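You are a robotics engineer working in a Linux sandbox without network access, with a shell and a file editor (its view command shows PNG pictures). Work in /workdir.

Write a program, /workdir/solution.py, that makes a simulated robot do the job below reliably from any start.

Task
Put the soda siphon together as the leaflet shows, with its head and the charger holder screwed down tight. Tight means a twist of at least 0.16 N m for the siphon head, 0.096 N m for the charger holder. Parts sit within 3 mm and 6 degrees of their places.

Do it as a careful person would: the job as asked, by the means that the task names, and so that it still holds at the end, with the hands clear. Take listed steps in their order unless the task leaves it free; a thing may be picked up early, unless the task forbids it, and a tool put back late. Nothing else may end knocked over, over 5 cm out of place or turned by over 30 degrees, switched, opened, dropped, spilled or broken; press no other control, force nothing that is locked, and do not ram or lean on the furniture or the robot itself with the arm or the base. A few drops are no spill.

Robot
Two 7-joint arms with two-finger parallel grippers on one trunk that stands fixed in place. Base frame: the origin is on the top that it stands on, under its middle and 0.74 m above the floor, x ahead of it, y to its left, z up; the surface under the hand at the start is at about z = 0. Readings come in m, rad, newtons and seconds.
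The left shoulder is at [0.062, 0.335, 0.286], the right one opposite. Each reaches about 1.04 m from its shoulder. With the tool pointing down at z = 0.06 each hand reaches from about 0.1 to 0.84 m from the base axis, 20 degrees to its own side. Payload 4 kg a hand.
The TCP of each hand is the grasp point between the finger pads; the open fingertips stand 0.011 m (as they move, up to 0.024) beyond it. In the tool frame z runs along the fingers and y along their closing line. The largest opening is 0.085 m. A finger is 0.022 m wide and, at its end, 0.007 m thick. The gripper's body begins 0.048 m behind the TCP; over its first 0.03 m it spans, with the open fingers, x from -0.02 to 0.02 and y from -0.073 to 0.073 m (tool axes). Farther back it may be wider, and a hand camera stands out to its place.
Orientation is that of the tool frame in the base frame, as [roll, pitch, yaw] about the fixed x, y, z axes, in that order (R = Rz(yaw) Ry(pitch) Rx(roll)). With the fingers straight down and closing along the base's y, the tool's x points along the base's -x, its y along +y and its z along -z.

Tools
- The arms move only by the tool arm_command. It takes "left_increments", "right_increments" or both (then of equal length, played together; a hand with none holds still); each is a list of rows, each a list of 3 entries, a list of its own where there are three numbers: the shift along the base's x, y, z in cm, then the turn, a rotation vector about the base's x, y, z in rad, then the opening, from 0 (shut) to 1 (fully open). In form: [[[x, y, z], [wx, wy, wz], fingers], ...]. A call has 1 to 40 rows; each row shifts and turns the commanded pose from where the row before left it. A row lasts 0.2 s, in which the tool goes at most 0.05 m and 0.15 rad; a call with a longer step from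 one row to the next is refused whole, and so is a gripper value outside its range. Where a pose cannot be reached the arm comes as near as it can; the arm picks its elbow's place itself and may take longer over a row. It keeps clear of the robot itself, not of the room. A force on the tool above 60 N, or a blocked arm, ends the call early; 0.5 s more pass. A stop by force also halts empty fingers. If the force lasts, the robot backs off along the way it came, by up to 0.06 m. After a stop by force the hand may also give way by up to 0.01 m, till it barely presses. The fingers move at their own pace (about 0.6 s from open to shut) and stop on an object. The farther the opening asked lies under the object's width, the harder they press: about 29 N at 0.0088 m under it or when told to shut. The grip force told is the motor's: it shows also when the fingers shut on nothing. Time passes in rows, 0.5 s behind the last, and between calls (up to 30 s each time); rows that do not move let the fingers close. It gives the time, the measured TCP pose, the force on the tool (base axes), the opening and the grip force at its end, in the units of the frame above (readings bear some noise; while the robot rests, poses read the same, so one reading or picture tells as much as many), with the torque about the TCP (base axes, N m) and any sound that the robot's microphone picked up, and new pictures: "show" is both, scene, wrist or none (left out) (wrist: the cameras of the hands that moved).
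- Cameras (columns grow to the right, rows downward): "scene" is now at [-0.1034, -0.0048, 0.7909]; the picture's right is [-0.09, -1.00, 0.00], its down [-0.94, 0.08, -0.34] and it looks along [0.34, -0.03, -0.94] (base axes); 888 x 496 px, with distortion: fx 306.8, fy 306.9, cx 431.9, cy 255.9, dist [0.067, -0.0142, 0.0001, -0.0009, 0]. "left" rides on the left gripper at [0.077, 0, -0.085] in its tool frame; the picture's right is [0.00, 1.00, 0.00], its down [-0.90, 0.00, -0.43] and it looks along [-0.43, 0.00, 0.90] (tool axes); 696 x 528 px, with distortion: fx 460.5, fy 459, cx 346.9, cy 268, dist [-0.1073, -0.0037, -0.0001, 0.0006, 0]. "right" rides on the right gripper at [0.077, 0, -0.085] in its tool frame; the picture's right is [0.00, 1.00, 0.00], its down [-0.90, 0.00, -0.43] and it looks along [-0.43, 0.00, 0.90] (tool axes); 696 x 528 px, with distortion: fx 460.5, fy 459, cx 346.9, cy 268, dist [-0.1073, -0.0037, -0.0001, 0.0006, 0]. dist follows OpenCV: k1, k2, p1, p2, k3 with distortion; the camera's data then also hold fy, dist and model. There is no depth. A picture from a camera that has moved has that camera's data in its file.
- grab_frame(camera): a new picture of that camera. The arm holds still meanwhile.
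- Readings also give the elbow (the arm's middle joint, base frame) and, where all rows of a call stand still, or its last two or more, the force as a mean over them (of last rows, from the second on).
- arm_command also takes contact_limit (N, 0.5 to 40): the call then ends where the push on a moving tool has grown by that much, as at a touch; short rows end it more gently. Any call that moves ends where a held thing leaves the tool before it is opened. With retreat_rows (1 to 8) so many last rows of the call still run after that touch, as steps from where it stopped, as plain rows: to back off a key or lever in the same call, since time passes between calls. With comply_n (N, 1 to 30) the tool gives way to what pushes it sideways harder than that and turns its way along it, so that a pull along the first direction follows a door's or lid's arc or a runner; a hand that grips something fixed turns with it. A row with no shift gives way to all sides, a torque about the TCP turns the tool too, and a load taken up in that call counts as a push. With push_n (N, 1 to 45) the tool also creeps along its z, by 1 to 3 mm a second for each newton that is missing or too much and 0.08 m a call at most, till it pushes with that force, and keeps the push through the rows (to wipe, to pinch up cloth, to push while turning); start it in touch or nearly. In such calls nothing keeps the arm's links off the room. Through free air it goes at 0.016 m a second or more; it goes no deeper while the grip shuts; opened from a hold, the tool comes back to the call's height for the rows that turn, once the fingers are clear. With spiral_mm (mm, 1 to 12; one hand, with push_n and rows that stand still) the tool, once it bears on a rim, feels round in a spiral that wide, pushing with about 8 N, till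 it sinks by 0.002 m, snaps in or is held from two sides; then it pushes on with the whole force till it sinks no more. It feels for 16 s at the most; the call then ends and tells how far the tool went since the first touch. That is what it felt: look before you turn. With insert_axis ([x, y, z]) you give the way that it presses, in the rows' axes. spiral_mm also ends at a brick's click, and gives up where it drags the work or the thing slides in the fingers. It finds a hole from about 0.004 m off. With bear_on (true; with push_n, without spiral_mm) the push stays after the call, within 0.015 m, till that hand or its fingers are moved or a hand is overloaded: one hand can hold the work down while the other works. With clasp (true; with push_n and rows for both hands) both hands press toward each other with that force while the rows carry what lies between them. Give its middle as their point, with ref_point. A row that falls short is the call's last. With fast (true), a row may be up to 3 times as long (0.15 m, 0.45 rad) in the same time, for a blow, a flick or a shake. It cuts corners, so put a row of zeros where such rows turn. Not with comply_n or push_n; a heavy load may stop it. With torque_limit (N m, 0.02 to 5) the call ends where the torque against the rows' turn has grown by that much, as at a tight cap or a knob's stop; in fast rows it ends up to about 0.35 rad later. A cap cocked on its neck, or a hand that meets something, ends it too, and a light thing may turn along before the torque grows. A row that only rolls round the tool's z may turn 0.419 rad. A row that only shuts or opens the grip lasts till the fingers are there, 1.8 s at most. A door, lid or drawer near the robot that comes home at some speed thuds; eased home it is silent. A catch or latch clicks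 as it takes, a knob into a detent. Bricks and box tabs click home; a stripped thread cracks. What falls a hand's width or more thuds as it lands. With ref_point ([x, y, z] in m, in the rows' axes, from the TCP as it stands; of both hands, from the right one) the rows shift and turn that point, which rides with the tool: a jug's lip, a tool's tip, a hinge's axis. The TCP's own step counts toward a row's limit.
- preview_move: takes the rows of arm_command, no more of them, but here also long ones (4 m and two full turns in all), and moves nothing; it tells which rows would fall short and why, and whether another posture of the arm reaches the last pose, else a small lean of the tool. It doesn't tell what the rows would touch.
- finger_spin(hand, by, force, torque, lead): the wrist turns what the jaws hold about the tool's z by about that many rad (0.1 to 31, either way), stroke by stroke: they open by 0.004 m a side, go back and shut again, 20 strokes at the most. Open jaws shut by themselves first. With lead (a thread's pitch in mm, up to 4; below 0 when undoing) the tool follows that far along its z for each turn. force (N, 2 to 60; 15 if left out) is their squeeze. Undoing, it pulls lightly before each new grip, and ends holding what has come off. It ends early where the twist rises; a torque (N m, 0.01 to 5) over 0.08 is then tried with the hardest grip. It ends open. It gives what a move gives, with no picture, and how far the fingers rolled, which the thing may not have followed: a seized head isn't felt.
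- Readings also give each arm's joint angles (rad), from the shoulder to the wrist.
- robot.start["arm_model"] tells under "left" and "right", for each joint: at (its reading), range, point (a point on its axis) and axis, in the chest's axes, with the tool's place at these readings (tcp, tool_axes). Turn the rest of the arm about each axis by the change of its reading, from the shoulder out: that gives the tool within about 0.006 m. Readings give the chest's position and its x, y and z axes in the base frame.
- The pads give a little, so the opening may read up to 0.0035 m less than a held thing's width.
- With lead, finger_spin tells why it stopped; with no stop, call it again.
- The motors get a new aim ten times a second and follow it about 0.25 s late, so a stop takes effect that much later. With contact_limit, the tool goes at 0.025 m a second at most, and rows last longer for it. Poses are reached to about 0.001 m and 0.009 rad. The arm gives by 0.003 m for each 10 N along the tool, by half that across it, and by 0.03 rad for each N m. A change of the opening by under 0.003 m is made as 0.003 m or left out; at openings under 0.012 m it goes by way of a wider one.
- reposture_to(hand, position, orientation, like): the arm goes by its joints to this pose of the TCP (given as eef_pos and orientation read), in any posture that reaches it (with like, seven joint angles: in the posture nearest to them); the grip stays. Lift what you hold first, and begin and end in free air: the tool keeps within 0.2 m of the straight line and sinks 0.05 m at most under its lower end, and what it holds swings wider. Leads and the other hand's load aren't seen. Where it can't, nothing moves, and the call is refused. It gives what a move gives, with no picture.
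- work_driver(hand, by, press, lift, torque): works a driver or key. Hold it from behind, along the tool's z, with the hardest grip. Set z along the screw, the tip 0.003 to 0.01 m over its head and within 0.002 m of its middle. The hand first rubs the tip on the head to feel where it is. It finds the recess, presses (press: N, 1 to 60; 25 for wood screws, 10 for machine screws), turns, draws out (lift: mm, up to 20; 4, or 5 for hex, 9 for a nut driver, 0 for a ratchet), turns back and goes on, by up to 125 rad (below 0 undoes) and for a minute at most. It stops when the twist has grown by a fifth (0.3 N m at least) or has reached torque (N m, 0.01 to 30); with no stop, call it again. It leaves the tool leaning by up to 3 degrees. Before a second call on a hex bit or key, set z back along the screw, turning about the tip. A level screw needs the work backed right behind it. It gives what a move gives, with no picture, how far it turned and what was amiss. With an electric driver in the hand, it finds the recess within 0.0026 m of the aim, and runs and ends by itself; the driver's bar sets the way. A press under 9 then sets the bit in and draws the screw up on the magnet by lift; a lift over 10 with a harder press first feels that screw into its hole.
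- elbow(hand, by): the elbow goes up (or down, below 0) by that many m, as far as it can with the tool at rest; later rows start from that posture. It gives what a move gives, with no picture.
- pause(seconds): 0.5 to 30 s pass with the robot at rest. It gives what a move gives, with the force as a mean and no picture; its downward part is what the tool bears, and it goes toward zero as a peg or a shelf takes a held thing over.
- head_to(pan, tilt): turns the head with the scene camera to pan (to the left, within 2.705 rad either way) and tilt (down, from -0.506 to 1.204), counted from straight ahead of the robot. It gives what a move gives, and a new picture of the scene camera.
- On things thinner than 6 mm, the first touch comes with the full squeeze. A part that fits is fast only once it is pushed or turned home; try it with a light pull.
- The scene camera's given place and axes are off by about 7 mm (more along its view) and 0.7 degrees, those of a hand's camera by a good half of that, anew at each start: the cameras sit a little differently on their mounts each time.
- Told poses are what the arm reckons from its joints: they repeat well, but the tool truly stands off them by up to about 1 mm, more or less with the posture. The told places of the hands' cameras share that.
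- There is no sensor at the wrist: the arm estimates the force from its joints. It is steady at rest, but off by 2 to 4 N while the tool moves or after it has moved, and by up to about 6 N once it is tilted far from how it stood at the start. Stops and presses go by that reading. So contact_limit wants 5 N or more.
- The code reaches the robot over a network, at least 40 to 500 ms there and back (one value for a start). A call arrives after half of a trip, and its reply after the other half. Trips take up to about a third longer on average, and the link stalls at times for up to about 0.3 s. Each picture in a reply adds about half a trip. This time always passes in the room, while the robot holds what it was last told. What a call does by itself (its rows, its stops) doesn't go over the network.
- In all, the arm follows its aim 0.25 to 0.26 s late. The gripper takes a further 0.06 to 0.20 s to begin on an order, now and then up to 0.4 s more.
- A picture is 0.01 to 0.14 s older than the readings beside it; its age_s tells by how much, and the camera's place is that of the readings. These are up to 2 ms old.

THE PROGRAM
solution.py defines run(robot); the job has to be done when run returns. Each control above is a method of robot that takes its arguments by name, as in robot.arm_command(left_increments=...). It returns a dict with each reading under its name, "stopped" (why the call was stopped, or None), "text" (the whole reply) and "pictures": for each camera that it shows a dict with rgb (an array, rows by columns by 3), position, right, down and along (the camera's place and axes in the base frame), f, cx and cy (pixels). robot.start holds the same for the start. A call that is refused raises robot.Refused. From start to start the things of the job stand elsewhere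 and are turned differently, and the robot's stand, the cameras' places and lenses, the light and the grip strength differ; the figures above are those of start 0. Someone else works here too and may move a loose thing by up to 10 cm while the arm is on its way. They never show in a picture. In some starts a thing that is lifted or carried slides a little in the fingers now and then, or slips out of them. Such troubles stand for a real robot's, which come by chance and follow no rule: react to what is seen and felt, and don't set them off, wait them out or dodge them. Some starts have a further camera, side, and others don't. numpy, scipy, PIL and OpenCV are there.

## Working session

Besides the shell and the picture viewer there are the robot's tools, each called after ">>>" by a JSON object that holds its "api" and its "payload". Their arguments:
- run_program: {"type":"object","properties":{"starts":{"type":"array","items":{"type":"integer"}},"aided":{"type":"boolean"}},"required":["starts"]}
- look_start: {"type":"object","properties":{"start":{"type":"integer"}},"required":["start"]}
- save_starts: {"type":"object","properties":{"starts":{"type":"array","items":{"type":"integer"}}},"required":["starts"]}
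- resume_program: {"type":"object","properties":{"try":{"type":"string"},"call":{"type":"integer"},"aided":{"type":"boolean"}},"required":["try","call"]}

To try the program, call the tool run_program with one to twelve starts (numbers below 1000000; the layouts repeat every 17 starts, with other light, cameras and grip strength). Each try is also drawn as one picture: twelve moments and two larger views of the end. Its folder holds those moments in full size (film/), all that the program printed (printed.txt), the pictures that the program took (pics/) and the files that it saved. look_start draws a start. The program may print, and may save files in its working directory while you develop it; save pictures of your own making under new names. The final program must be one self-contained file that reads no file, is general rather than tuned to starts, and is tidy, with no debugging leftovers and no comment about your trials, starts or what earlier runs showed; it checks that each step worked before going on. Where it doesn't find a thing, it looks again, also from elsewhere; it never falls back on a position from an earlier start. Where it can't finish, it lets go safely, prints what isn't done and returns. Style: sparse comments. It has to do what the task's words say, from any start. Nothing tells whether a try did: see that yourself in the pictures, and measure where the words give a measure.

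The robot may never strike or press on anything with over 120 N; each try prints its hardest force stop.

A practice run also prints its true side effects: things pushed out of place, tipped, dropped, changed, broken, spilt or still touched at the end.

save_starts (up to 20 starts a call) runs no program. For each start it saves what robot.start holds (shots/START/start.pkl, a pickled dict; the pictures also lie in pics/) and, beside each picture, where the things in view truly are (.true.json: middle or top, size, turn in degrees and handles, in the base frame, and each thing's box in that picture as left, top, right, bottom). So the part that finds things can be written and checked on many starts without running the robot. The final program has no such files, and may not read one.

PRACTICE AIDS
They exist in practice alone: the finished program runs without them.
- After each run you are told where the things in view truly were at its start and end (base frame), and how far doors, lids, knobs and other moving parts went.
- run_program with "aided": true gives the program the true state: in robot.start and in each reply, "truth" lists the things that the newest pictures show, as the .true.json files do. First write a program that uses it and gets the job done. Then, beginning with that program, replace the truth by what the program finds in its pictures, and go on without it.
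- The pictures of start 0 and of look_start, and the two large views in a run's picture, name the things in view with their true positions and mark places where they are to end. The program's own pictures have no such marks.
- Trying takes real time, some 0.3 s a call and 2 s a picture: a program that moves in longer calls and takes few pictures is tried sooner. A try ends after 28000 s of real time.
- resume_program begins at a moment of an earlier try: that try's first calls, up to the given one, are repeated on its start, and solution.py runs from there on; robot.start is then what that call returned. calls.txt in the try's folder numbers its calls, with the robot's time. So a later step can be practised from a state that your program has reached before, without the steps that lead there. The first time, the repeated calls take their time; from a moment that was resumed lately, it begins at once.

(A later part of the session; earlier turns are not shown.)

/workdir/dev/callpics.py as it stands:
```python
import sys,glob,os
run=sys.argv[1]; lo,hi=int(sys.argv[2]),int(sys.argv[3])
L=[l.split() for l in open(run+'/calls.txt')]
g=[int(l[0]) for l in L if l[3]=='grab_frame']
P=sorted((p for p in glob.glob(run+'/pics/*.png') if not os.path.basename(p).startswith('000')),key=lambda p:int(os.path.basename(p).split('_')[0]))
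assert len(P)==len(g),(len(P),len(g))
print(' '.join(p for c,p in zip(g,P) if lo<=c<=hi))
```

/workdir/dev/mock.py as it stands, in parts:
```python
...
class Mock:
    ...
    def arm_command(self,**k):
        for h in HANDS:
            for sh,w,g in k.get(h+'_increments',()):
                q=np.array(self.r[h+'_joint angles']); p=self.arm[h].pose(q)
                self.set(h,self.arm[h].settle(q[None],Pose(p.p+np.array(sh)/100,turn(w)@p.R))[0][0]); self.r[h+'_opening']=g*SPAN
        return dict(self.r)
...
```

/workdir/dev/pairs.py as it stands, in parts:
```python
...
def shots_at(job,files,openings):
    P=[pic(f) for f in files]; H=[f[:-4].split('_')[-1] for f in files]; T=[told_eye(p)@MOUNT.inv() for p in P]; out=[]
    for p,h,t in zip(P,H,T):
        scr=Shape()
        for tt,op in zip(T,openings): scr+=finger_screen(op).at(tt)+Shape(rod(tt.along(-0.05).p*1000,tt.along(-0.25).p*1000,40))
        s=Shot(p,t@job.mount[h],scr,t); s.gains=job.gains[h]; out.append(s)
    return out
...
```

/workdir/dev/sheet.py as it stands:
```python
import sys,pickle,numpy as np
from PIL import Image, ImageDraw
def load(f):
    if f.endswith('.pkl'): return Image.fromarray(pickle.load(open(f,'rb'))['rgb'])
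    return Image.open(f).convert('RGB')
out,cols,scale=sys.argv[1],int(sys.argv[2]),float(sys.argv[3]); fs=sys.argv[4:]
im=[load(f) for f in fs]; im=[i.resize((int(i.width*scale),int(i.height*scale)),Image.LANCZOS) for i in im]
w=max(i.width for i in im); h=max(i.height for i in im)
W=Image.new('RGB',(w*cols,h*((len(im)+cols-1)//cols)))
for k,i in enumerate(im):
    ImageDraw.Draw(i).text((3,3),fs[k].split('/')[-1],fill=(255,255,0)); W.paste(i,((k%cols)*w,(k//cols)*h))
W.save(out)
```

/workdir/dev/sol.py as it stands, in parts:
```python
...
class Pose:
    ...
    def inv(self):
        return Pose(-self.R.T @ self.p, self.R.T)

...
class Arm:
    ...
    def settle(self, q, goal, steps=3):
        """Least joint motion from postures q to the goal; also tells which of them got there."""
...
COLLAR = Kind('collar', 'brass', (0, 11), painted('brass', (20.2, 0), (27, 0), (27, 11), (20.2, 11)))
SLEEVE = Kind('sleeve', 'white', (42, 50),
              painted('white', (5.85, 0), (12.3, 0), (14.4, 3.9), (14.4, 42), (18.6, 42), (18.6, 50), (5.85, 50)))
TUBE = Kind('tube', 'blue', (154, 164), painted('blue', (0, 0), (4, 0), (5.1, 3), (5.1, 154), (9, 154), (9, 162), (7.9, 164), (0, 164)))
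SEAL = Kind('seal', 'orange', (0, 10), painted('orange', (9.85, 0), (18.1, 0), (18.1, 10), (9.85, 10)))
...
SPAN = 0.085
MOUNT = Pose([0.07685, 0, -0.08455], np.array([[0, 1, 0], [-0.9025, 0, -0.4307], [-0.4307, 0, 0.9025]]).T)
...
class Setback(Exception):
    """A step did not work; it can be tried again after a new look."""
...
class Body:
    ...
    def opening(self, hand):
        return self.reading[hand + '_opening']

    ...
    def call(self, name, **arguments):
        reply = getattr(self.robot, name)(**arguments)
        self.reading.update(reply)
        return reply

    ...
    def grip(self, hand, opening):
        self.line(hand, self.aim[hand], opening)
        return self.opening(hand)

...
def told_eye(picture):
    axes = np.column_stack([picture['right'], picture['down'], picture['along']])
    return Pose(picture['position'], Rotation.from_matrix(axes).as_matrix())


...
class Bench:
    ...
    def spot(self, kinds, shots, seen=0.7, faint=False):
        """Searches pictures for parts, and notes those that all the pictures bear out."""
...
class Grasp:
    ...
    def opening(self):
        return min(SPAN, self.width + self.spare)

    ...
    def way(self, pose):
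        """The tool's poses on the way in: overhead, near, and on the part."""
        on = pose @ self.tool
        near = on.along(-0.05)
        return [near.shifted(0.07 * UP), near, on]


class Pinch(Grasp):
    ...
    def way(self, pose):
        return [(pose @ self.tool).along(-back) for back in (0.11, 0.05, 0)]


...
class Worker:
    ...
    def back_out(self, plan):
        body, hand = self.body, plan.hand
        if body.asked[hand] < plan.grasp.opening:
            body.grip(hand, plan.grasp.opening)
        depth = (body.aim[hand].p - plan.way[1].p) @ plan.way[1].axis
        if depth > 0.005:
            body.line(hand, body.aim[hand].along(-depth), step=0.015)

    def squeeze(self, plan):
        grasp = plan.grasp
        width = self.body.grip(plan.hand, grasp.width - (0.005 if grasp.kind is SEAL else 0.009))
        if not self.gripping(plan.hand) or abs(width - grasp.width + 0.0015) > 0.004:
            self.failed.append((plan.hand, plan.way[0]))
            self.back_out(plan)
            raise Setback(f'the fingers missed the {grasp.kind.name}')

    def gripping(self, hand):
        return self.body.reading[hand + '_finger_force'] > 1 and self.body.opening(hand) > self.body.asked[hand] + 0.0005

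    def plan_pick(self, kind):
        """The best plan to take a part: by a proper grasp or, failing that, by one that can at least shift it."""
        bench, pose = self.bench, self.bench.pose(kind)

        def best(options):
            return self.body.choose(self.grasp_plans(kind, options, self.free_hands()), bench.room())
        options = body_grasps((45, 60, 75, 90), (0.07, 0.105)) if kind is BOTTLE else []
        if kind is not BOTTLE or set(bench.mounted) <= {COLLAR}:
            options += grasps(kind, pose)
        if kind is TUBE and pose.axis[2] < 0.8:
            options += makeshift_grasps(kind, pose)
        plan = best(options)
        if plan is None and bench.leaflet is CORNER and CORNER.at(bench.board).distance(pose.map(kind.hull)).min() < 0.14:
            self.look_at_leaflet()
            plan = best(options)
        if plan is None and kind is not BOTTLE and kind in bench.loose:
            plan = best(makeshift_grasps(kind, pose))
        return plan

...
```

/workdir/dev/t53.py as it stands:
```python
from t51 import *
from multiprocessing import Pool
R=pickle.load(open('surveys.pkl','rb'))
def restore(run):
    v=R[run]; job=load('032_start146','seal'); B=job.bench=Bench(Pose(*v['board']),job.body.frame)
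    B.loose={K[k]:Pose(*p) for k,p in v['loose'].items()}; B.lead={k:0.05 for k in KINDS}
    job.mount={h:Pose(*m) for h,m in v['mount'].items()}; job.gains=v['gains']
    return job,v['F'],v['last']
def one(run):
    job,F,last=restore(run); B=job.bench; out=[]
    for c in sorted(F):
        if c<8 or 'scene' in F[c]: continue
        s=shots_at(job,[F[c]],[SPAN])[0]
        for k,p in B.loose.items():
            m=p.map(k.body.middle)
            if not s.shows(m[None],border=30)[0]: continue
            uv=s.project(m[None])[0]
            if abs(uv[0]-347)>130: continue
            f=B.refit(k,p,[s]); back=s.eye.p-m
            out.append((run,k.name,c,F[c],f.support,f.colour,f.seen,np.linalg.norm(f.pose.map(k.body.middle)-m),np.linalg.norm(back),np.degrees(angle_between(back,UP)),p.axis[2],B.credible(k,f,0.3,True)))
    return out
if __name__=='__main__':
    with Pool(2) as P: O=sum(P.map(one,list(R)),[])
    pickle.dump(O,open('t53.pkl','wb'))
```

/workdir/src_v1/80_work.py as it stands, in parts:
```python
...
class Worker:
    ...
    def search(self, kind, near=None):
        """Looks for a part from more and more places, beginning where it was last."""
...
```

```bash
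cd /workdir && for s in 271 272 273 275 276 278 279 280 291; do echo "$s $(tail -1 runs/048_start$s/calls.txt)"; awk '{printf "%s", substr($4,1,1)}' runs/048_start$s/calls.txt; echo; done
```

```text
271 501 1013.1 s reposture_to
grragagaggrrgrrgrrgrragagaggrrgrrgrrgrrgagaaaagaagaaaaaagrrrgagaaaagarrrgarrggaggaggaaggaaggaaggrrrgagaaaagarrrgaraggaggaggaaggaaggaaggrrgagaaaagrrrgaraggaggaggaaggaaggaaggrrrgagaaaagarrgarggaggaggaaggaggaaggrrrgagaaaagaraarragrrrgagaaaagaarrrrgrrrgagaaaagarrrgarggaggaggaggaggaggaaggaaggrrrgagaaargagaagfgfgfgfgfgaagrgagaaaaaaaaaaarrrragrragrrgagaaaagarrrrgarggaggaggaaggaaggaaggrrrrgagaaaagaaarragrrgagaaaagaagaaaaaagrrrrrgagaaaagarrrgaraggaggaggaggaaggaaggrrrrrgagaaargagaagfgfgfgfgfgaaaarragrragrr
272 467 1064.7 s reposture_to
grragagaggrrgrrgrrgrragagaggrrgrrgrrgrrrgagaaaaaarragrrgagaaaagarrrgarggaggaggaaggaaggaaggrrrrrgagaaaagarrrrgaraggaggaggaaggaaggaaggrrgagaaaagarrgarggaggaggaaggaaggaaggrrrgagaaaaarrrragrrrgagrrgagaaaagarrrgaraggaggaggaaggaggaaggrrrgagaaaagarrrgarggaggaggaggaaggaaggrrrgagaaargagaagfgfgfgfgaagrgagaaaaaaaaaaaaaaaaarrrragrragrrgagaaaagarrrgarggaggaggaaggaaggaaggrrrgagaaaagaagaaaaaagrrgagaaaagarrrgaraggaggaggaggaggaggaaggaaggrrgagaaargagaagfgfgfgfgfgfgaaaarrrragrragrr
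273 400 845.8 s reposture_to
grragagaggrrgrrgrrgrragagaggrrgrrgrrgrrrgagaaaagarrrgarggaggaggaaggaaggaaggrrrgrrgrrrgagaaaagarrrgarrrggaggaggaaggaaggaaggrrrgagaaaagrrrgaraggaggaggaaggaaggaaggrrrgagaaaagarrrgarggaggaggaaggaggaaggrrrgagaaaagarrrgarggaggaggaggaaggaaggrrrgagaaargagaagfgfgfgfgaagrgagaaaaaaaaaaaaaarrragrragrgagaaaagarrgarggaggaggaaggaaggaaggrrrrgagaaaagarrrgarggaggaggaggaaggaaggrrgagaaargagaagfgfgfgfgfgaaaarragrragrr
275 462 1095.1 s reposture_to
grragagaggrrgrrgrrgrragagaggrrgrrgrrgrrgagaaaagarrrgarggaggaggaaggaaggaaggrrgagaaaagarrrgaraggaggaggaaggaaggaaggrrgagaaaagarrgarggaggaggaggaggaaggaaggaaggrrrgagaaaagarrrgarggaggaggaggaaggaggaaggrrrgagaaaagaagaaaaaagrrgagaaaagaraarragrrrgagaaaagarrrrgarggaggaggaggaggaaggaaggrrgagaaargagaagfgfgfgfgfgaagrgagaaaaaaaaaaarrrragrragrrgagaaaagarrrrgarggaggaggaaggaaggaaggrrrgagaaaagaagaaaaaagrrgagaaaagarrrgarggaggaggaggaaggaaggrrgagaaargagaagfgfgfgfgfgaaaarrragrragrr
276 395 868.2 s reposture_to
grragagaggrrgrrgrrgrragagaggrrgrrgrrgrrrgagaaaagarrrgarggaggaggaaggaaggaaggrrrgagaaaagarrrgaraggaggaggaaggaaggaaggrrgagaaaagarrgaraggaggaggaaggaaggaaggrrrgagaaaagarrrgarraggaggaggaaggaggaaggrrgagaaaagarrrgaraggaggaggaggaaggaaggrrrgagaaargagaagfgfgfgfgfgaagrgagaaaaaaaaaaarrrragrragrrgagaaaagarrrgarggaggaggaaggaaggaaggrrrgagaaaagarrrgarggaggaggaggaaggaaggrrgagaaargagaagfgfgfgfgfgaaaarrragrragrr
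278 419 908.2 s reposture_to
grragagaggrgrgrgrragagaggrrgrrgrrgrrrgagaaaagarrrgarggaggaggaaggaaggaaggrrrgagaaaagarrrgarggaggaggaaggaaggaaggrrgagaaaagarrrgarggaggaggaaggaaggaaggrrrgagaaaagarrrgarggaggaggaaggaggaaggrrrgagaaaagarrrrrgarggaggaggaggaaggaaggrrrgagaaargagaagfgfgfgfgaagrgagaaaaaaaaaaaaaarrragrragrrgagaaaagarrrgarggaggaggaaggaaggaaggrrrgagaaaagaagaaaaaagrrgagaaaagarrrgarggaggaggaggaggaggaaggaaggrrgagaaargagaagfgfgfgfgfgfgaaaarrragrragrr
279 437 876.7 s reposture_to
grragagaggrrgrrgrrgrragagaggrrgrrgrrgrrgagaaaagaagaaaaaagrrgagaaaagarrrgaraggaggaggaaggaaggaaggrrrgagaaaagarrrgarrggaggaggaaggaaggaaggrrrgagaaaagarrgarggaggaggaggaggaaggaaggaaggrrrgagaaaagarrrgarggaggaggaaggaggaggaggaggaggaaggaggaaggrrgagaaaagarrrgaraggaggaggaggaaggaaggrrrgagaaargagaagfgfgfgfgfgaagrgagaaaaaaaaaaarrragrragrgagaaaagarrgarggaggaggaaggaaggaaggrrrgagaaaagarrrrgaraggaggaggaggaaggaaggrrgagaaargagaagfgfgfgfgfgaaaarrragrragrr
280 429 900.5 s reposture_to
grragagaggrrgrrgrrgrragagaggrrgrrgrrgrrgagaaaagaagaaaaaagrrrgagaaaagarrrgarrggaggaggaaggaaggaaggrrgagaaaagarrrgaraggaggaggaggaaggaaggaaggrrgagaaaagarrgaraggaggaggaggaggaaggaaggaaggrrrgagaaaagarrgarggaggaggaaggaggaaggrrrgagaaaagarrrgaraggaggaggaggaggaggaaggaaggrrrgagaaargagaagfgfgfgfgaagrgagaaaaaaaaaaarrragrragrrgagaaaagarrrgarggaggaggaaggaaggaaggrrrrgagaaaagarrrgarggaggaggaggaaggaaggrrrgagaaargagaagfgfgfgfgfgfgaaaarrragrragrr
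291 498 1016.2 s reposture_to
grragagaggrgrgrgrragagaggrgrgrgrgagaaaagaagaaaaaagrrgagaaaagarraarragrrgagaaaagarrrgarrraggaggaggaaggaaggaaggrrrrrrrgagaaaagarrrgarggaggaggaggaaggaaggaaggrrgagaaaagarrgarggaggaggaggaggaaggaaggaaggrrrgagaaaagarraarragrrgagaaaagarrrgarraggaggaggaggaaggaggaaggrrrrgagaaaagarrrgarggaggaggaggaggaggaaggaaggrrrgagaaargagaagfgfgfgfgfgaagrgagaaaaaaaaaaaaaarragrragrrgagaaaagarrrgarggaggaggaggaggaaggaaggaaggrrrgagaaaagaagaaaaaagrrgagaaaagarrrrgarggaggaggaggaaggaaggrrrgagaaargagaagfgfgfgfgfgaaaarrragrragrr
```

View /workdir/runs/048_start271/film.png

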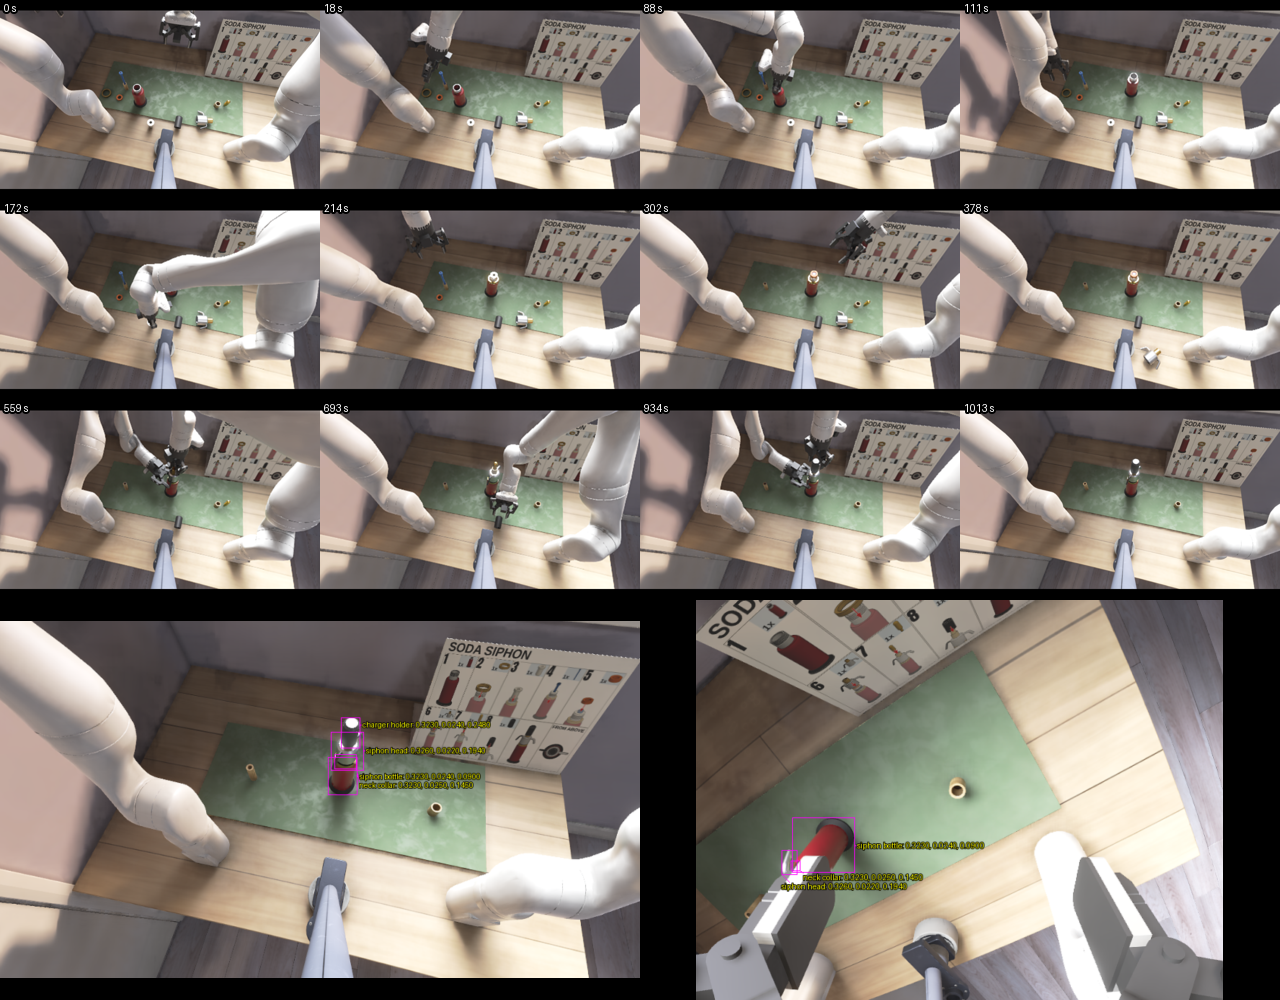

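View /workdir/runs/048_start291/film.png

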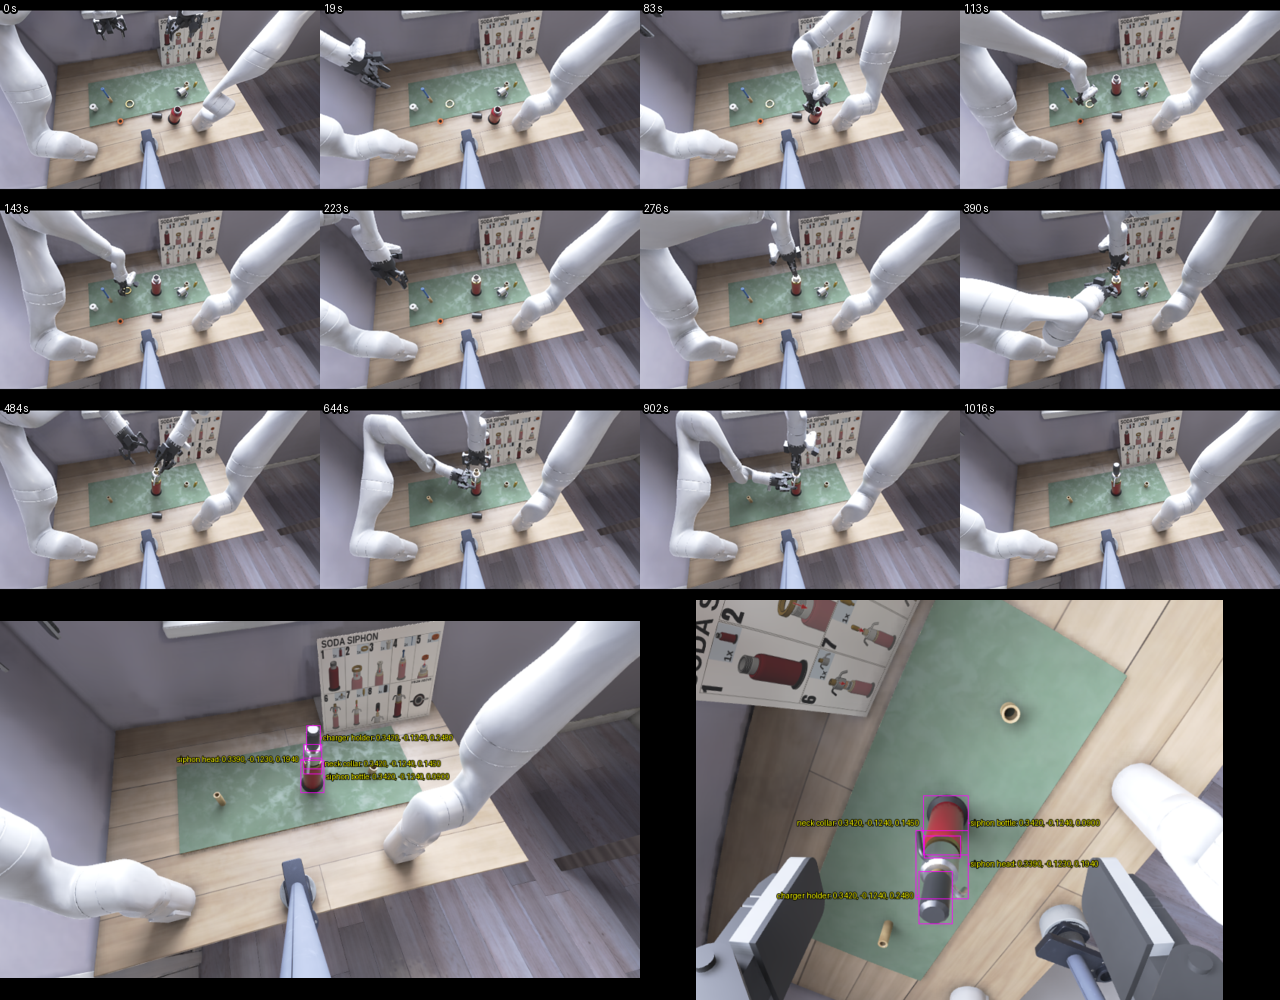

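```bash
cd /workdir && cat > dev/t64.py <<'EOF'
import glob,re
from collections import Counter
N=['collar','sleeve','tube','seal','head','charger','holder','?','?']
tot=Counter(); 
for run in sorted(glob.glob('/workdir/runs/04[4-9]_*')+glob.glob('/workdir/runs/05*_*')):
    L=[l.split() for l in open(run+'/calls.txt')]; s=''.join(l[3][0] for l in L); out=[]; k=0
    picks=[m.start() for m in re.finditer('(?=gagaaaa)',s) if s[m.start()+7:m.start()+9]!='aa' or True]
    picks=[p for p in picks if not re.match('gagaaaaaaaa',s[p:])]
    for a,b in zip(picks,picks[1:]+[len(s)]):
        seg=s[a:b]
        if 'ggaggagg' in seg and re.search('aaggaagg|aggaaggr',seg): k+=1; continue
        if re.match('gagaaaag[ar]*gaaaaaa',seg): continue
        out.append(f'{N[k]}@{a}:{seg[7:30]}'); tot[N[k]]+=1
    if out: print(run.split('/')[-1],k,*out)
print(tot)
EOF
python3 dev/t64.py
```

```text
045_start231 7 sleeve@88:gaaarrragrrr charger@319:gaaarragrr charger@336:garraarragrr
045_start232 7 sleeve@91:gaaarragrr
045_start234 7 collar@60:gaaarrrgrrr collar@78:gaaarrgrrr
045_start242 7 seal@157:arragrr
045_start245 7 sleeve@101:arragrr
045_start246 7 collar@39:gaaaarragrr holder@380:gaaarragrr
045_start247 7 head@206:gaaarrragrr
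045_start248 7 collar@40:gaaarrrgrrr
046_start254 7 collar@60:gaaarragrr
046_start255 7 charger@311:garrraarragrr charger@331:gaagaaaarragrr
046_start259 7 holder@328:garraarragrr holder@367:garraarragrr holder@386:garraarragrr holder@405:gaarragrr holder@421:garraarragrr
047_start261 7 holder@346:gaaarragrrgrrgrr
047_start262 7 seal@181:arragrr
047_start265 7 head@202:gaaarragrr
047_start268 7 collar@62:arrragrrr collar@78:aarrrgrrr
047_start270 7 holder@343:garraarragr
048_start271 7 head@211:garaarragrrr head@230:gaarrrrgrrr holder@384:gaaarragrr
048_start272 7 collar@40:aarragrr seal@171:arrrragrrrgagrr
048_start275 7 head@217:garaarragrrr
048_start277 4 collar@39:gaarragrr collar@75:garraarragrr seal@212:aragr seal@224:aragr head@272:gaaarrrgrrrr head@291:gaaarrrr
048_start291 7 collar@52:garraarragrr seal@199:garraarragrr
Counter({'collar': 11, 'holder': 9, 'head': 7, 'seal': 6, 'charger': 4, 'sleeve': 3})
```

```bash
cd /workdir && python3 dev/sheet.py /tmp/a.png 4 0.6 $(python3 dev/callpics.py runs/048_start277 212 246); sed -n 212,246p runs/048_start277/calls.txt | tr '\n' ';'; python3 dev/sheet.py /tmp/b.png 4 0.6 $(python3 dev/callpics.py runs/048_start272 171 200)
```

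```text
212 364.0 s reposture_to;213 364.3 s grab_frame;214 366.0 s arm_command;215 366.3 s grab_frame;216 367.7 s arm_command;217 369.8 s arm_command;218 371.1 s arm_command;219 372.3 s arm_command;220 373.8 s arm_command;221 381.2 s reposture_to;222 382.6 s arm_command;223 382.8 s grab_frame;224 386.8 s reposture_to;225 387.0 s grab_frame;226 388.7 s arm_command;227 389.0 s grab_frame;228 390.4 s arm_command;229 392.5 s arm_command;230 393.9 s arm_command;231 395.2 s arm_command;232 396.8 s arm_command;233 400.4 s reposture_to;234 401.7 s arm_command;235 402.0 s grab_frame;236 406.7 s reposture_to;237 406.9 s grab_frame;238 408.8 s arm_command;239 409.1 s grab_frame;240 410.4 s arm_command;241 412.6 s arm_command;242 414.7 s arm_command;243 416.4 s arm_command;244 416.6 s grab_frame;245 418.6 s arm_command;246 422.4 s reposture_to;
```

View /tmp/a.png

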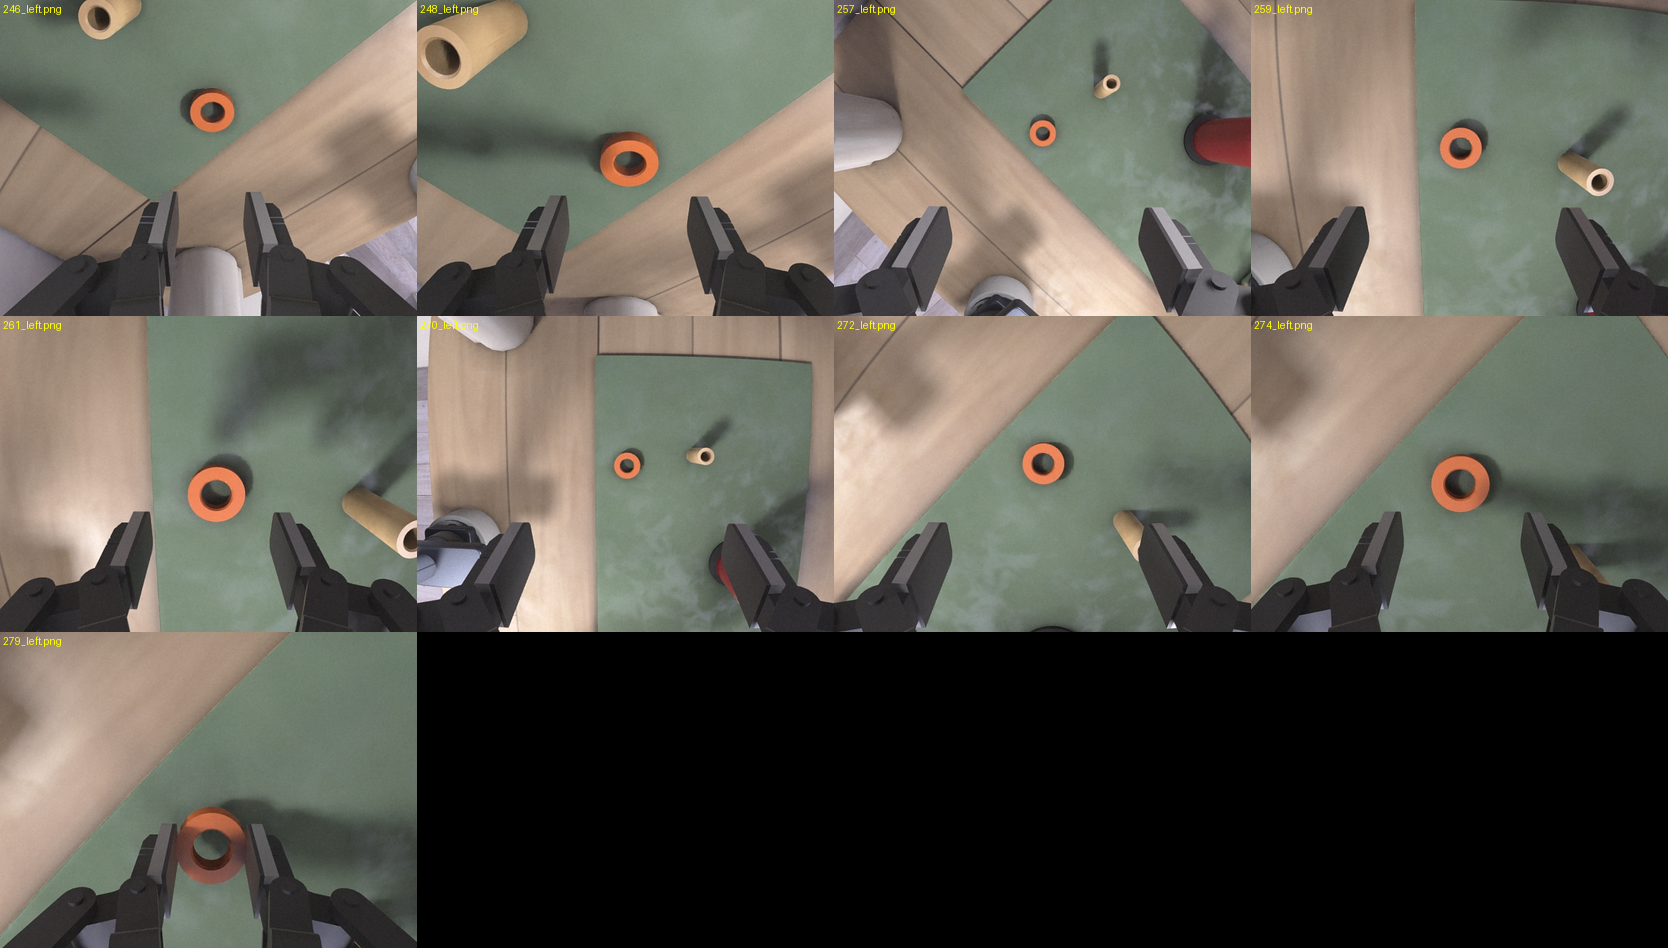

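View /tmp/b.png

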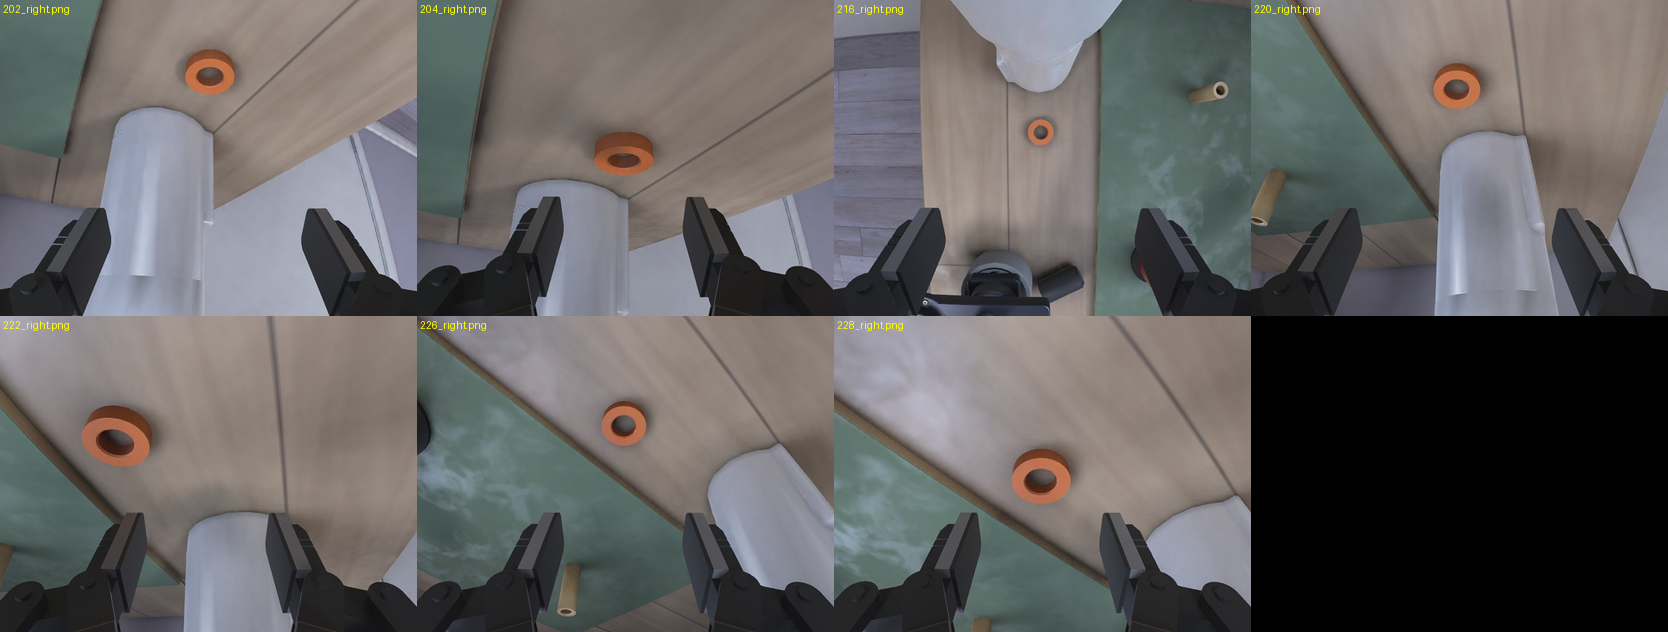

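```bash
cd /workdir/dev && cat > t65.py <<'EOF'
import t53
from t53 import *
t53.R['048_start277']=pickle.load(open('s277.pkl','rb'))
job,F,_=restore('048_start277'); B=job.bench
T=lambda c: told_eye(pic(F[c]))@MOUNT.inv()
for k in (COLLAR,SLEEVE,TUBE): B.loose.pop(k)
print('survey',B.loose[SEAL].p*1000)
for c in (213,215,223,225,227,235,237,239):
    B.loose.pop(SEAL,None); B.spot([SEAL],shots_at(job,[F[c]],[SPAN])); print(c,B.loose[SEAL].p*1000,B.loose[SEAL].axis,'tool',T(c).p*1000,T(c).axis)
EOF
python3 t65.py; cd ..; python3 - <<'EOF'
import glob,re
for run in sorted(glob.glob('/workdir/runs/04[5-8]_*')):
    L=[l.split() for l in open(run+'/calls.txt')]; s=''.join(l[3][0] for l in L); t=[float(l[1]) for l in L]
    ps=[m.start() for m in re.finditer('(?=gagaaaa)',s)]
    print(run[-12:],' '.join(f'{t[p+5]-t[p+4]:.1f}' for p in ps))
EOF
```

```text
survey [236.648 146.664   9.023]
213 [236.548 146.899   9.034] [ 0.001 -0.002  1.   ] tool [246.258 138.764 153.716] [-0.143  0.148 -0.979]
215 [235.992 146.777   9.037] [ 0.001 -0.002  1.   ] tool [245.037 138.709  84.081] [-0.144  0.149 -0.978]
223 [236.282 147.664   9.035] [0.001 0.002 1.   ] tool [205.565 116.249 294.467] [ 0.24   0.241 -0.941]
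225 [236.147 147.071   9.009] [-0.     0.001  1.   ] tool [236.324 134.705 153.763] [-0.001  0.209 -0.978]
227 [239.796 140.391   9.04 ] [-0.001  0.002  1.   ] tool [236.102 134.556  84.533] [-0.     0.209 -0.978]
235 [242.138 117.639   9.015] [0.001 0.001 1.   ] tool [239.838  97.744 294.178] [ 0.003  0.335 -0.942]
237 [242.259 117.577   9.017] [-0.001  0.001  1.   ] tool [251.266 108.84  153.71 ] [-0.146  0.148 -0.978]
239 [242.317 117.666   9.041] [-0.002  0.002  1.   ] tool [251.665 109.187  84.032] [-0.146  0.148 -0.978]
045_start231 1.8 1.9 1.8 1.3 1.8 1.3 1.8 1.4 1.3 1.3 1.3
045_start232 1.3 2.3 1.8 1.2 1.4 1.4 2.1 1.9 1.9 1.4 1.7
045_start234 1.2 1.8 2.1 1.8 1.7 1.2 1.5 1.2 1.7 1.3 1.2
045_start240 1.4 2.0 1.9 1.4 1.2 1.3 1.9 1.2 1.3 1.4 1.4
045_start241 1.2 1.8 1.3 2.0 1.4 1.8 1.4 1.4 1.8
045_start242 1.9 1.8 1.4 1.4 1.6 1.8 1.9 1.4 1.3
045_start243 1.7 1.7 1.7 1.2 1.9 1.3 1.7 1.2 1.0
045_start244 1.9 1.7 1.4 1.2 1.4 1.9 1.4 1.9 1.4
045_start245 1.7 1.7 1.0 1.3 1.7 1.3 1.2 1.8 1.8 1.2
045_start246 1.2 1.2 1.8 1.7 1.2 1.6 1.2 1.5 1.2 1.2 1.2 1.2
045_start247 1.5 1.6 1.1 0.9 1.2 1.1 1.6 1.2 1.6 1.0
045_start248 1.9 1.4 1.4 1.4 1.3 1.4 2.1 1.3 1.4
046_start249 1.4 1.9 2.0 1.2 1.2 1.4 1.9 1.4 1.3
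046_start250 1.8 1.8 1.3 1.3 1.8 1.1 1.8 1.3 1.3 1.9
046_start251 1.3 1.8 1.8 1.4 1.4 1.3 1.9 1.4 1.4
046_start252 1.3 1.3 1.3 1.1 1.3 1.3 1.6 1.3 1.3
046_start253 1.8 1.8 1.3 2.3 1.3 2.1 1.3 1.3 1.1
046_start254 1.3 1.9 1.7 1.5 1.3 1.3 1.3 1.8 1.1 1.2
046_start255 1.7 1.7 1.1 1.6 1.5 1.7 1.2 2.0 1.2 1.2 1.2 1.2
046_start256 1.3 1.8 1.3 1.3 1.3 1.7 1.3 1.3
046_start257 1.2 1.7 1.8 1.0 1.7 1.2 1.7 1.0 1.2 1.2
046_start258 1.7 1.8 1.3 1.2 1.8 1.4 1.8 1.4 1.2
046_start259 1.8 1.7 1.1 1.3 1.3 1.7 1.2 1.3 1.3 1.8 1.3 1.1 2.0 1.3
046_start260 1.4 1.9 1.3 1.8 1.3 1.3 2.0 1.8 1.4
047_start257 1.7 1.7 1.6 1.0 1.7 1.2 1.7 1.2 1.2 1.2
047_start261 1.4 1.9 1.9 1.5 1.5 1.9 2.0 1.4 1.4 1.5
047_start262 1.3 1.7 1.8 1.3 1.5 1.3 1.3 1.8 1.3 1.3
047_start263 1.2 1.7 2.1 1.2 1.3 1.3 1.6 1.2 1.2
047_start264 1.2 1.7 1.7 1.2 1.2 1.7 1.2 1.2 1.2
047_start265 1.3 1.7 1.2 1.0 1.2 1.0 1.0 1.5 1.2 1.2
047_start266 1.3 1.7 1.3 1.2 1.3 1.2 1.8 1.2 1.2
047_start267 1.4 1.9 1.9 1.2 1.9 1.6 2.0 1.4 1.4 1.4
047_start268 1.8 1.2 2.0 1.7 1.8 1.2 1.2 1.2 1.6 1.3 1.2
047_start269 1.4 1.9 1.4 1.3 1.3 1.1 1.6 1.3 1.3
047_start270 1.3 1.8 1.1 1.2 1.4 1.9 1.3 1.4 1.3 1.3
047_start274 1.4 1.7 1.7 1.2 1.5 1.2 1.7 1.6 1.1 1.2 1.2
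048_start133 1.3 1.3 1.4 1.2 2.0 1.4 1.8 1.3 1.1
048_start271 1.0 1.9 1.7 1.2 1.9 1.0 1.2 1.2 1.7 1.1 1.7 1.2 1.2
048_start272 1.8 1.8 1.8 1.3 1.6 1.9 1.8 1.8 1.3 1.4 1.4
048_start273 1.7 1.2 1.3 1.1 1.1 1.5 1.7 1.1
048_start274 1.4 1.6 1.7 1.2 1.6 1.2 1.6 1.1 1.2 1.2
048_start275 2.0 2.1 1.6 2.1 1.6 1.6 1.5 2.1 1.6 1.6 2.0
048_start276 1.8 1.7 1.3 1.1 1.3 1.9 1.3 1.3
048_start277 1.4 1.3 2.0 2.0 1.9 1.7 1.3 1.4 2.1 1.3 1.4
048_start278 1.8 2.0 1.3 1.4 1.3 1.8 1.3 1.3 1.1
048_start279 1.2 1.3 1.8 1.2 1.2 1.3 1.9 1.0 1.2
048_start280 1.4 1.9 1.8 1.4 2.0 1.2 1.8 1.3 1.4
048_start291 1.3 1.8 1.8 1.8 1.3 1.7 1.8 1.3 1.8 1.3 1.3 1.3
```

```bash
cd /workdir && cat > solution.py <<'EOF'
def run(robot):
    def show(tag, r):
        print(tag, r['clock'], r['left_opening'], r['left_finger_force'], r['left_contact_force'], r['left_eef_pos'], r['stopped'] if 'stopped' in r else '')
    show('start', robot.start)
    print(robot.start.get('text'))
    for i in range(3):
        show('pause', robot.pause(seconds=0.5))
    robot.grab_frame(camera='left')
    for o in (0.0562, 0.0312, 0.0562, 0.0312, 0.0562, 0.0312, 0.0562, 0.0302, 0.0562, 0.0292):
        show(o, robot.arm_command(left_increments=[[[0, 0, 0], [0, 0, 0], o / 0.085]]))
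        if o < 0.04:
            show('pause', robot.pause(seconds=1))
EOF
```

```text
(no output)
```

>>> {"api": "resume_program", "payload": {"try": "048_start277", "call": 218}}

```text
start 277: the program ran to its end; ended at 397 s after 19 calls; force stops 0; side effects: siphon seal is still touched; picture: runs/049_start277/film.png
truly, at the start (base frame, m): siphon bottle middle [0.211, -0.356, 0.09], turned 99.0 degrees; neck collar middle [0.227, -0.031, 0.015], turned 71.0 degrees; level sleeve middle [0.156, -0.198, 0.025], turned -160.0 degrees; riser tube middle [0.337, 0.132, 0.091], turned -90.0 degrees; rubber seal middle [0.236, 0.146, 0.014], turned 103.0 degrees; soda charger middle [0.432, -0.387, 0.042], turned -114.0 degrees; siphon head middle [0.306, -0.27, 0.034], turned -94.0 degrees; charger holder middle [0.265, -0.483, 0.027], turned -84.0 degrees; siphon leaflet middle [0.637, -0.51, 0.133], turned -90.0 degrees; green work board middle [0.357, -0.128, 0.035], turned -90.0 degrees
truly, at the end (base frame, m): siphon bottle middle [0.404, -0.03, 0.09], turned 129.0 degrees; neck collar middle [0.404, -0.03, 0.145], turned 110.0 degrees; level sleeve middle [0.405, -0.03, 0.154], turned -36.0 degrees; riser tube middle [0.404, -0.031, 0.107], turned -115.0 degrees; rubber seal middle [0.236, 0.147, 0.014], turned 102.0 degrees; soda charger middle [0.432, -0.387, 0.042], turned -114.0 degrees; siphon head middle [0.306, -0.27, 0.034], turned -94.0 degrees; charger holder middle [0.265, -0.483, 0.027], turned -84.0 degrees; green work board middle [0.357, -0.128, 0.035], turned -90.0 degrees
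start 370.2 0.0307 36.0 [-2.2, 2.7, 4.7] [0.2381, 0.145, 0.036] None
clock: 370.2
left_eef_pos: [0.2381, 0.145, 0.036]
left_orientation: [-3.14, 0.213, -0.784]
left_contact_force: [-2.2, 2.7, 4.7]
left_mean force: [-1.59, 2.01, 0.92]
left_moment: [-0.43, -0.25, 0.2]
left_opening: 0.0307
left_finger_force: 36.0
left_joint angles: [0.784, 0.576, -0.019, 2.265, 0.017, 0.513, -0.031]
left_elbow: [0.226, 0.1721, 0.6388]
right_eef_pos: [0.4077, -0.3283, 0.509]
right_orientation: [-3.102, 0.014, -1.92]
right_contact_force: [-0.9, 1.5, 0.4]
right_mean force: [-0.85, 1.58, 0.5]
right_moment: [-0.13, -0.13, 0.15]
right_opening: 0.0853
right_finger_force: 0.0
right_joint angles: [0.031, 0.098, 0.035, 1.103, -0.002, 1.899, -1.918]
right_elbow: [0.1019, -0.334, 0.7051]
left joints allow a turn about the tool's z of: [4.363, -4.363]
chest position: [-0.0, 0.0, 0.286]
chest axes: [[1.0, 0.0, 0.0], [0.0, 1.0, 0.0], [0.0, 0.0, 1.0]]
head pan, tilt: [-0.15, 1.129]
pause 371.4 0.0319 15.1 [-0.6, 1.3, 0.7] [0.2382, 0.1452, 0.0354] None
pause 372.7 0.0332 8.7 [-0.5, 1.2, 0.6] [0.2383, 0.1452, 0.0354] None
pause 373.9 0.0332 8.0 [-0.6, 1.2, 0.6] [0.2383, 0.1452, 0.0354] None
0.0562 375.4 0.0567 0.0 [-0.7, 1.4, 0.5] [0.2382, 0.1452, 0.0354] None
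0.0312 377.0 0.0291 29.0 [-0.3, 1.1, 2.2] [0.2384, 0.1451, 0.036] None
pause 378.7 0.0332 8.5 [-1.2, 0.5, -0.9] [0.2384, 0.1451, 0.0349] None
0.0562 379.9 0.0567 0.1 [-1.3, 0.6, -0.9] [0.2384, 0.1451, 0.0348] None
0.0312 381.4 0.0291 31.5 [-0.6, 0.4, -0.5] [0.2384, 0.145, 0.0357] None
pause 383.1 0.0307 0.7 [-0.7, 1.1, -0.9] [0.2384, 0.145, 0.0361] None
0.0562 384.3 0.0567 0.1 [0.2, 0.8, -1.0] [0.2386, 0.1453, 0.0349] None
0.0312 386.1 0.0291 28.4 [-1.6, 1.6, 3.1] [0.2386, 0.1448, 0.0365] None
pause 387.8 0.0325 28.8 [0.2, 1.4, -1.2] [0.2386, 0.145, 0.0354] None
0.0562 388.9 0.0564 0.2 [0.4, 1.4, -1.0] [0.2385, 0.145, 0.0354] None
0.0302 390.5 0.0301 38.6 [0.3, 1.3, 3.3] [0.2386, 0.1449, 0.0357] None
pause 392.3 0.0325 10.5 [-0.8, 0.8, 0.2] [0.2386, 0.1449, 0.035] None
0.0562 393.6 0.0561 0.0 [-0.8, 0.7, 0.1] [0.2386, 0.1449, 0.035] None
0.0292 395.5 0.0319 13.4 [-0.8, 1.3, 0.3] [0.2387, 0.1448, 0.0354] None
pause 397.2 0.0319 13.0 [-0.9, 1.4, 0.2] [0.2387, 0.1448, 0.0354] None
```

```bash
cd /workdir && python3 - <<'EOF'
p='src/80_work.py'; s=open(p).read()
old=s[s.index('    def squeeze('):s.index('    def plan_pick(')]
new='''    def squeeze(self, plan):
        grasp = plan.grasp
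        self.body.grip(plan.hand, grasp.width - (0.005 if grasp.kind is SEAL else 0.009))
        if not self.gripping(plan.hand) or abs(self.body.opening(plan.hand) - grasp.width + 0.0015) > 0.004:
            self.failed.append((plan.hand, plan.way[0]))
            self.back_out(plan)
            raise Setback(f'the fingers missed the {grasp.kind.name}')

    def gripping(self, hand):
        """Whether the fingers press on something. On rubber they take a while to settle."""
        body = self.body
        for again in (False, True, True):
            if again:
                body.call('pause', seconds=0.5)
            if body.reading[hand + '_finger_force'] > 1 and body.opening(hand) > body.asked[hand] + 0.0005:
                return True
        return False

'''
open(p,'w').write(s.replace(old,new))
EOF
grep -n "gripping" src/*.py; cat src/*.py > dev/sol.py; cp dev/sol.py solution.py; cp solution.py dev/final_v13.py; rm -rf src_v13; cp -r src src_v13; python3 -m pyflakes solution.py 2>/dev/null; python3 -c "import ast;ast.parse(open('solution.py').read())"
```

```text
src/80_work.py:222:        if not self.gripping(plan.hand) or abs(self.body.opening(plan.hand) - grasp.width + 0.0015) > 0.004:
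src/80_work.py:227:    def gripping(self, hand):
src/80_work.py:380:        if not self.gripping(hand):
src/90_job.py:171:            if self.gripping(hand):
src/90_job.py:341:            if not self.gripping(hand):
```

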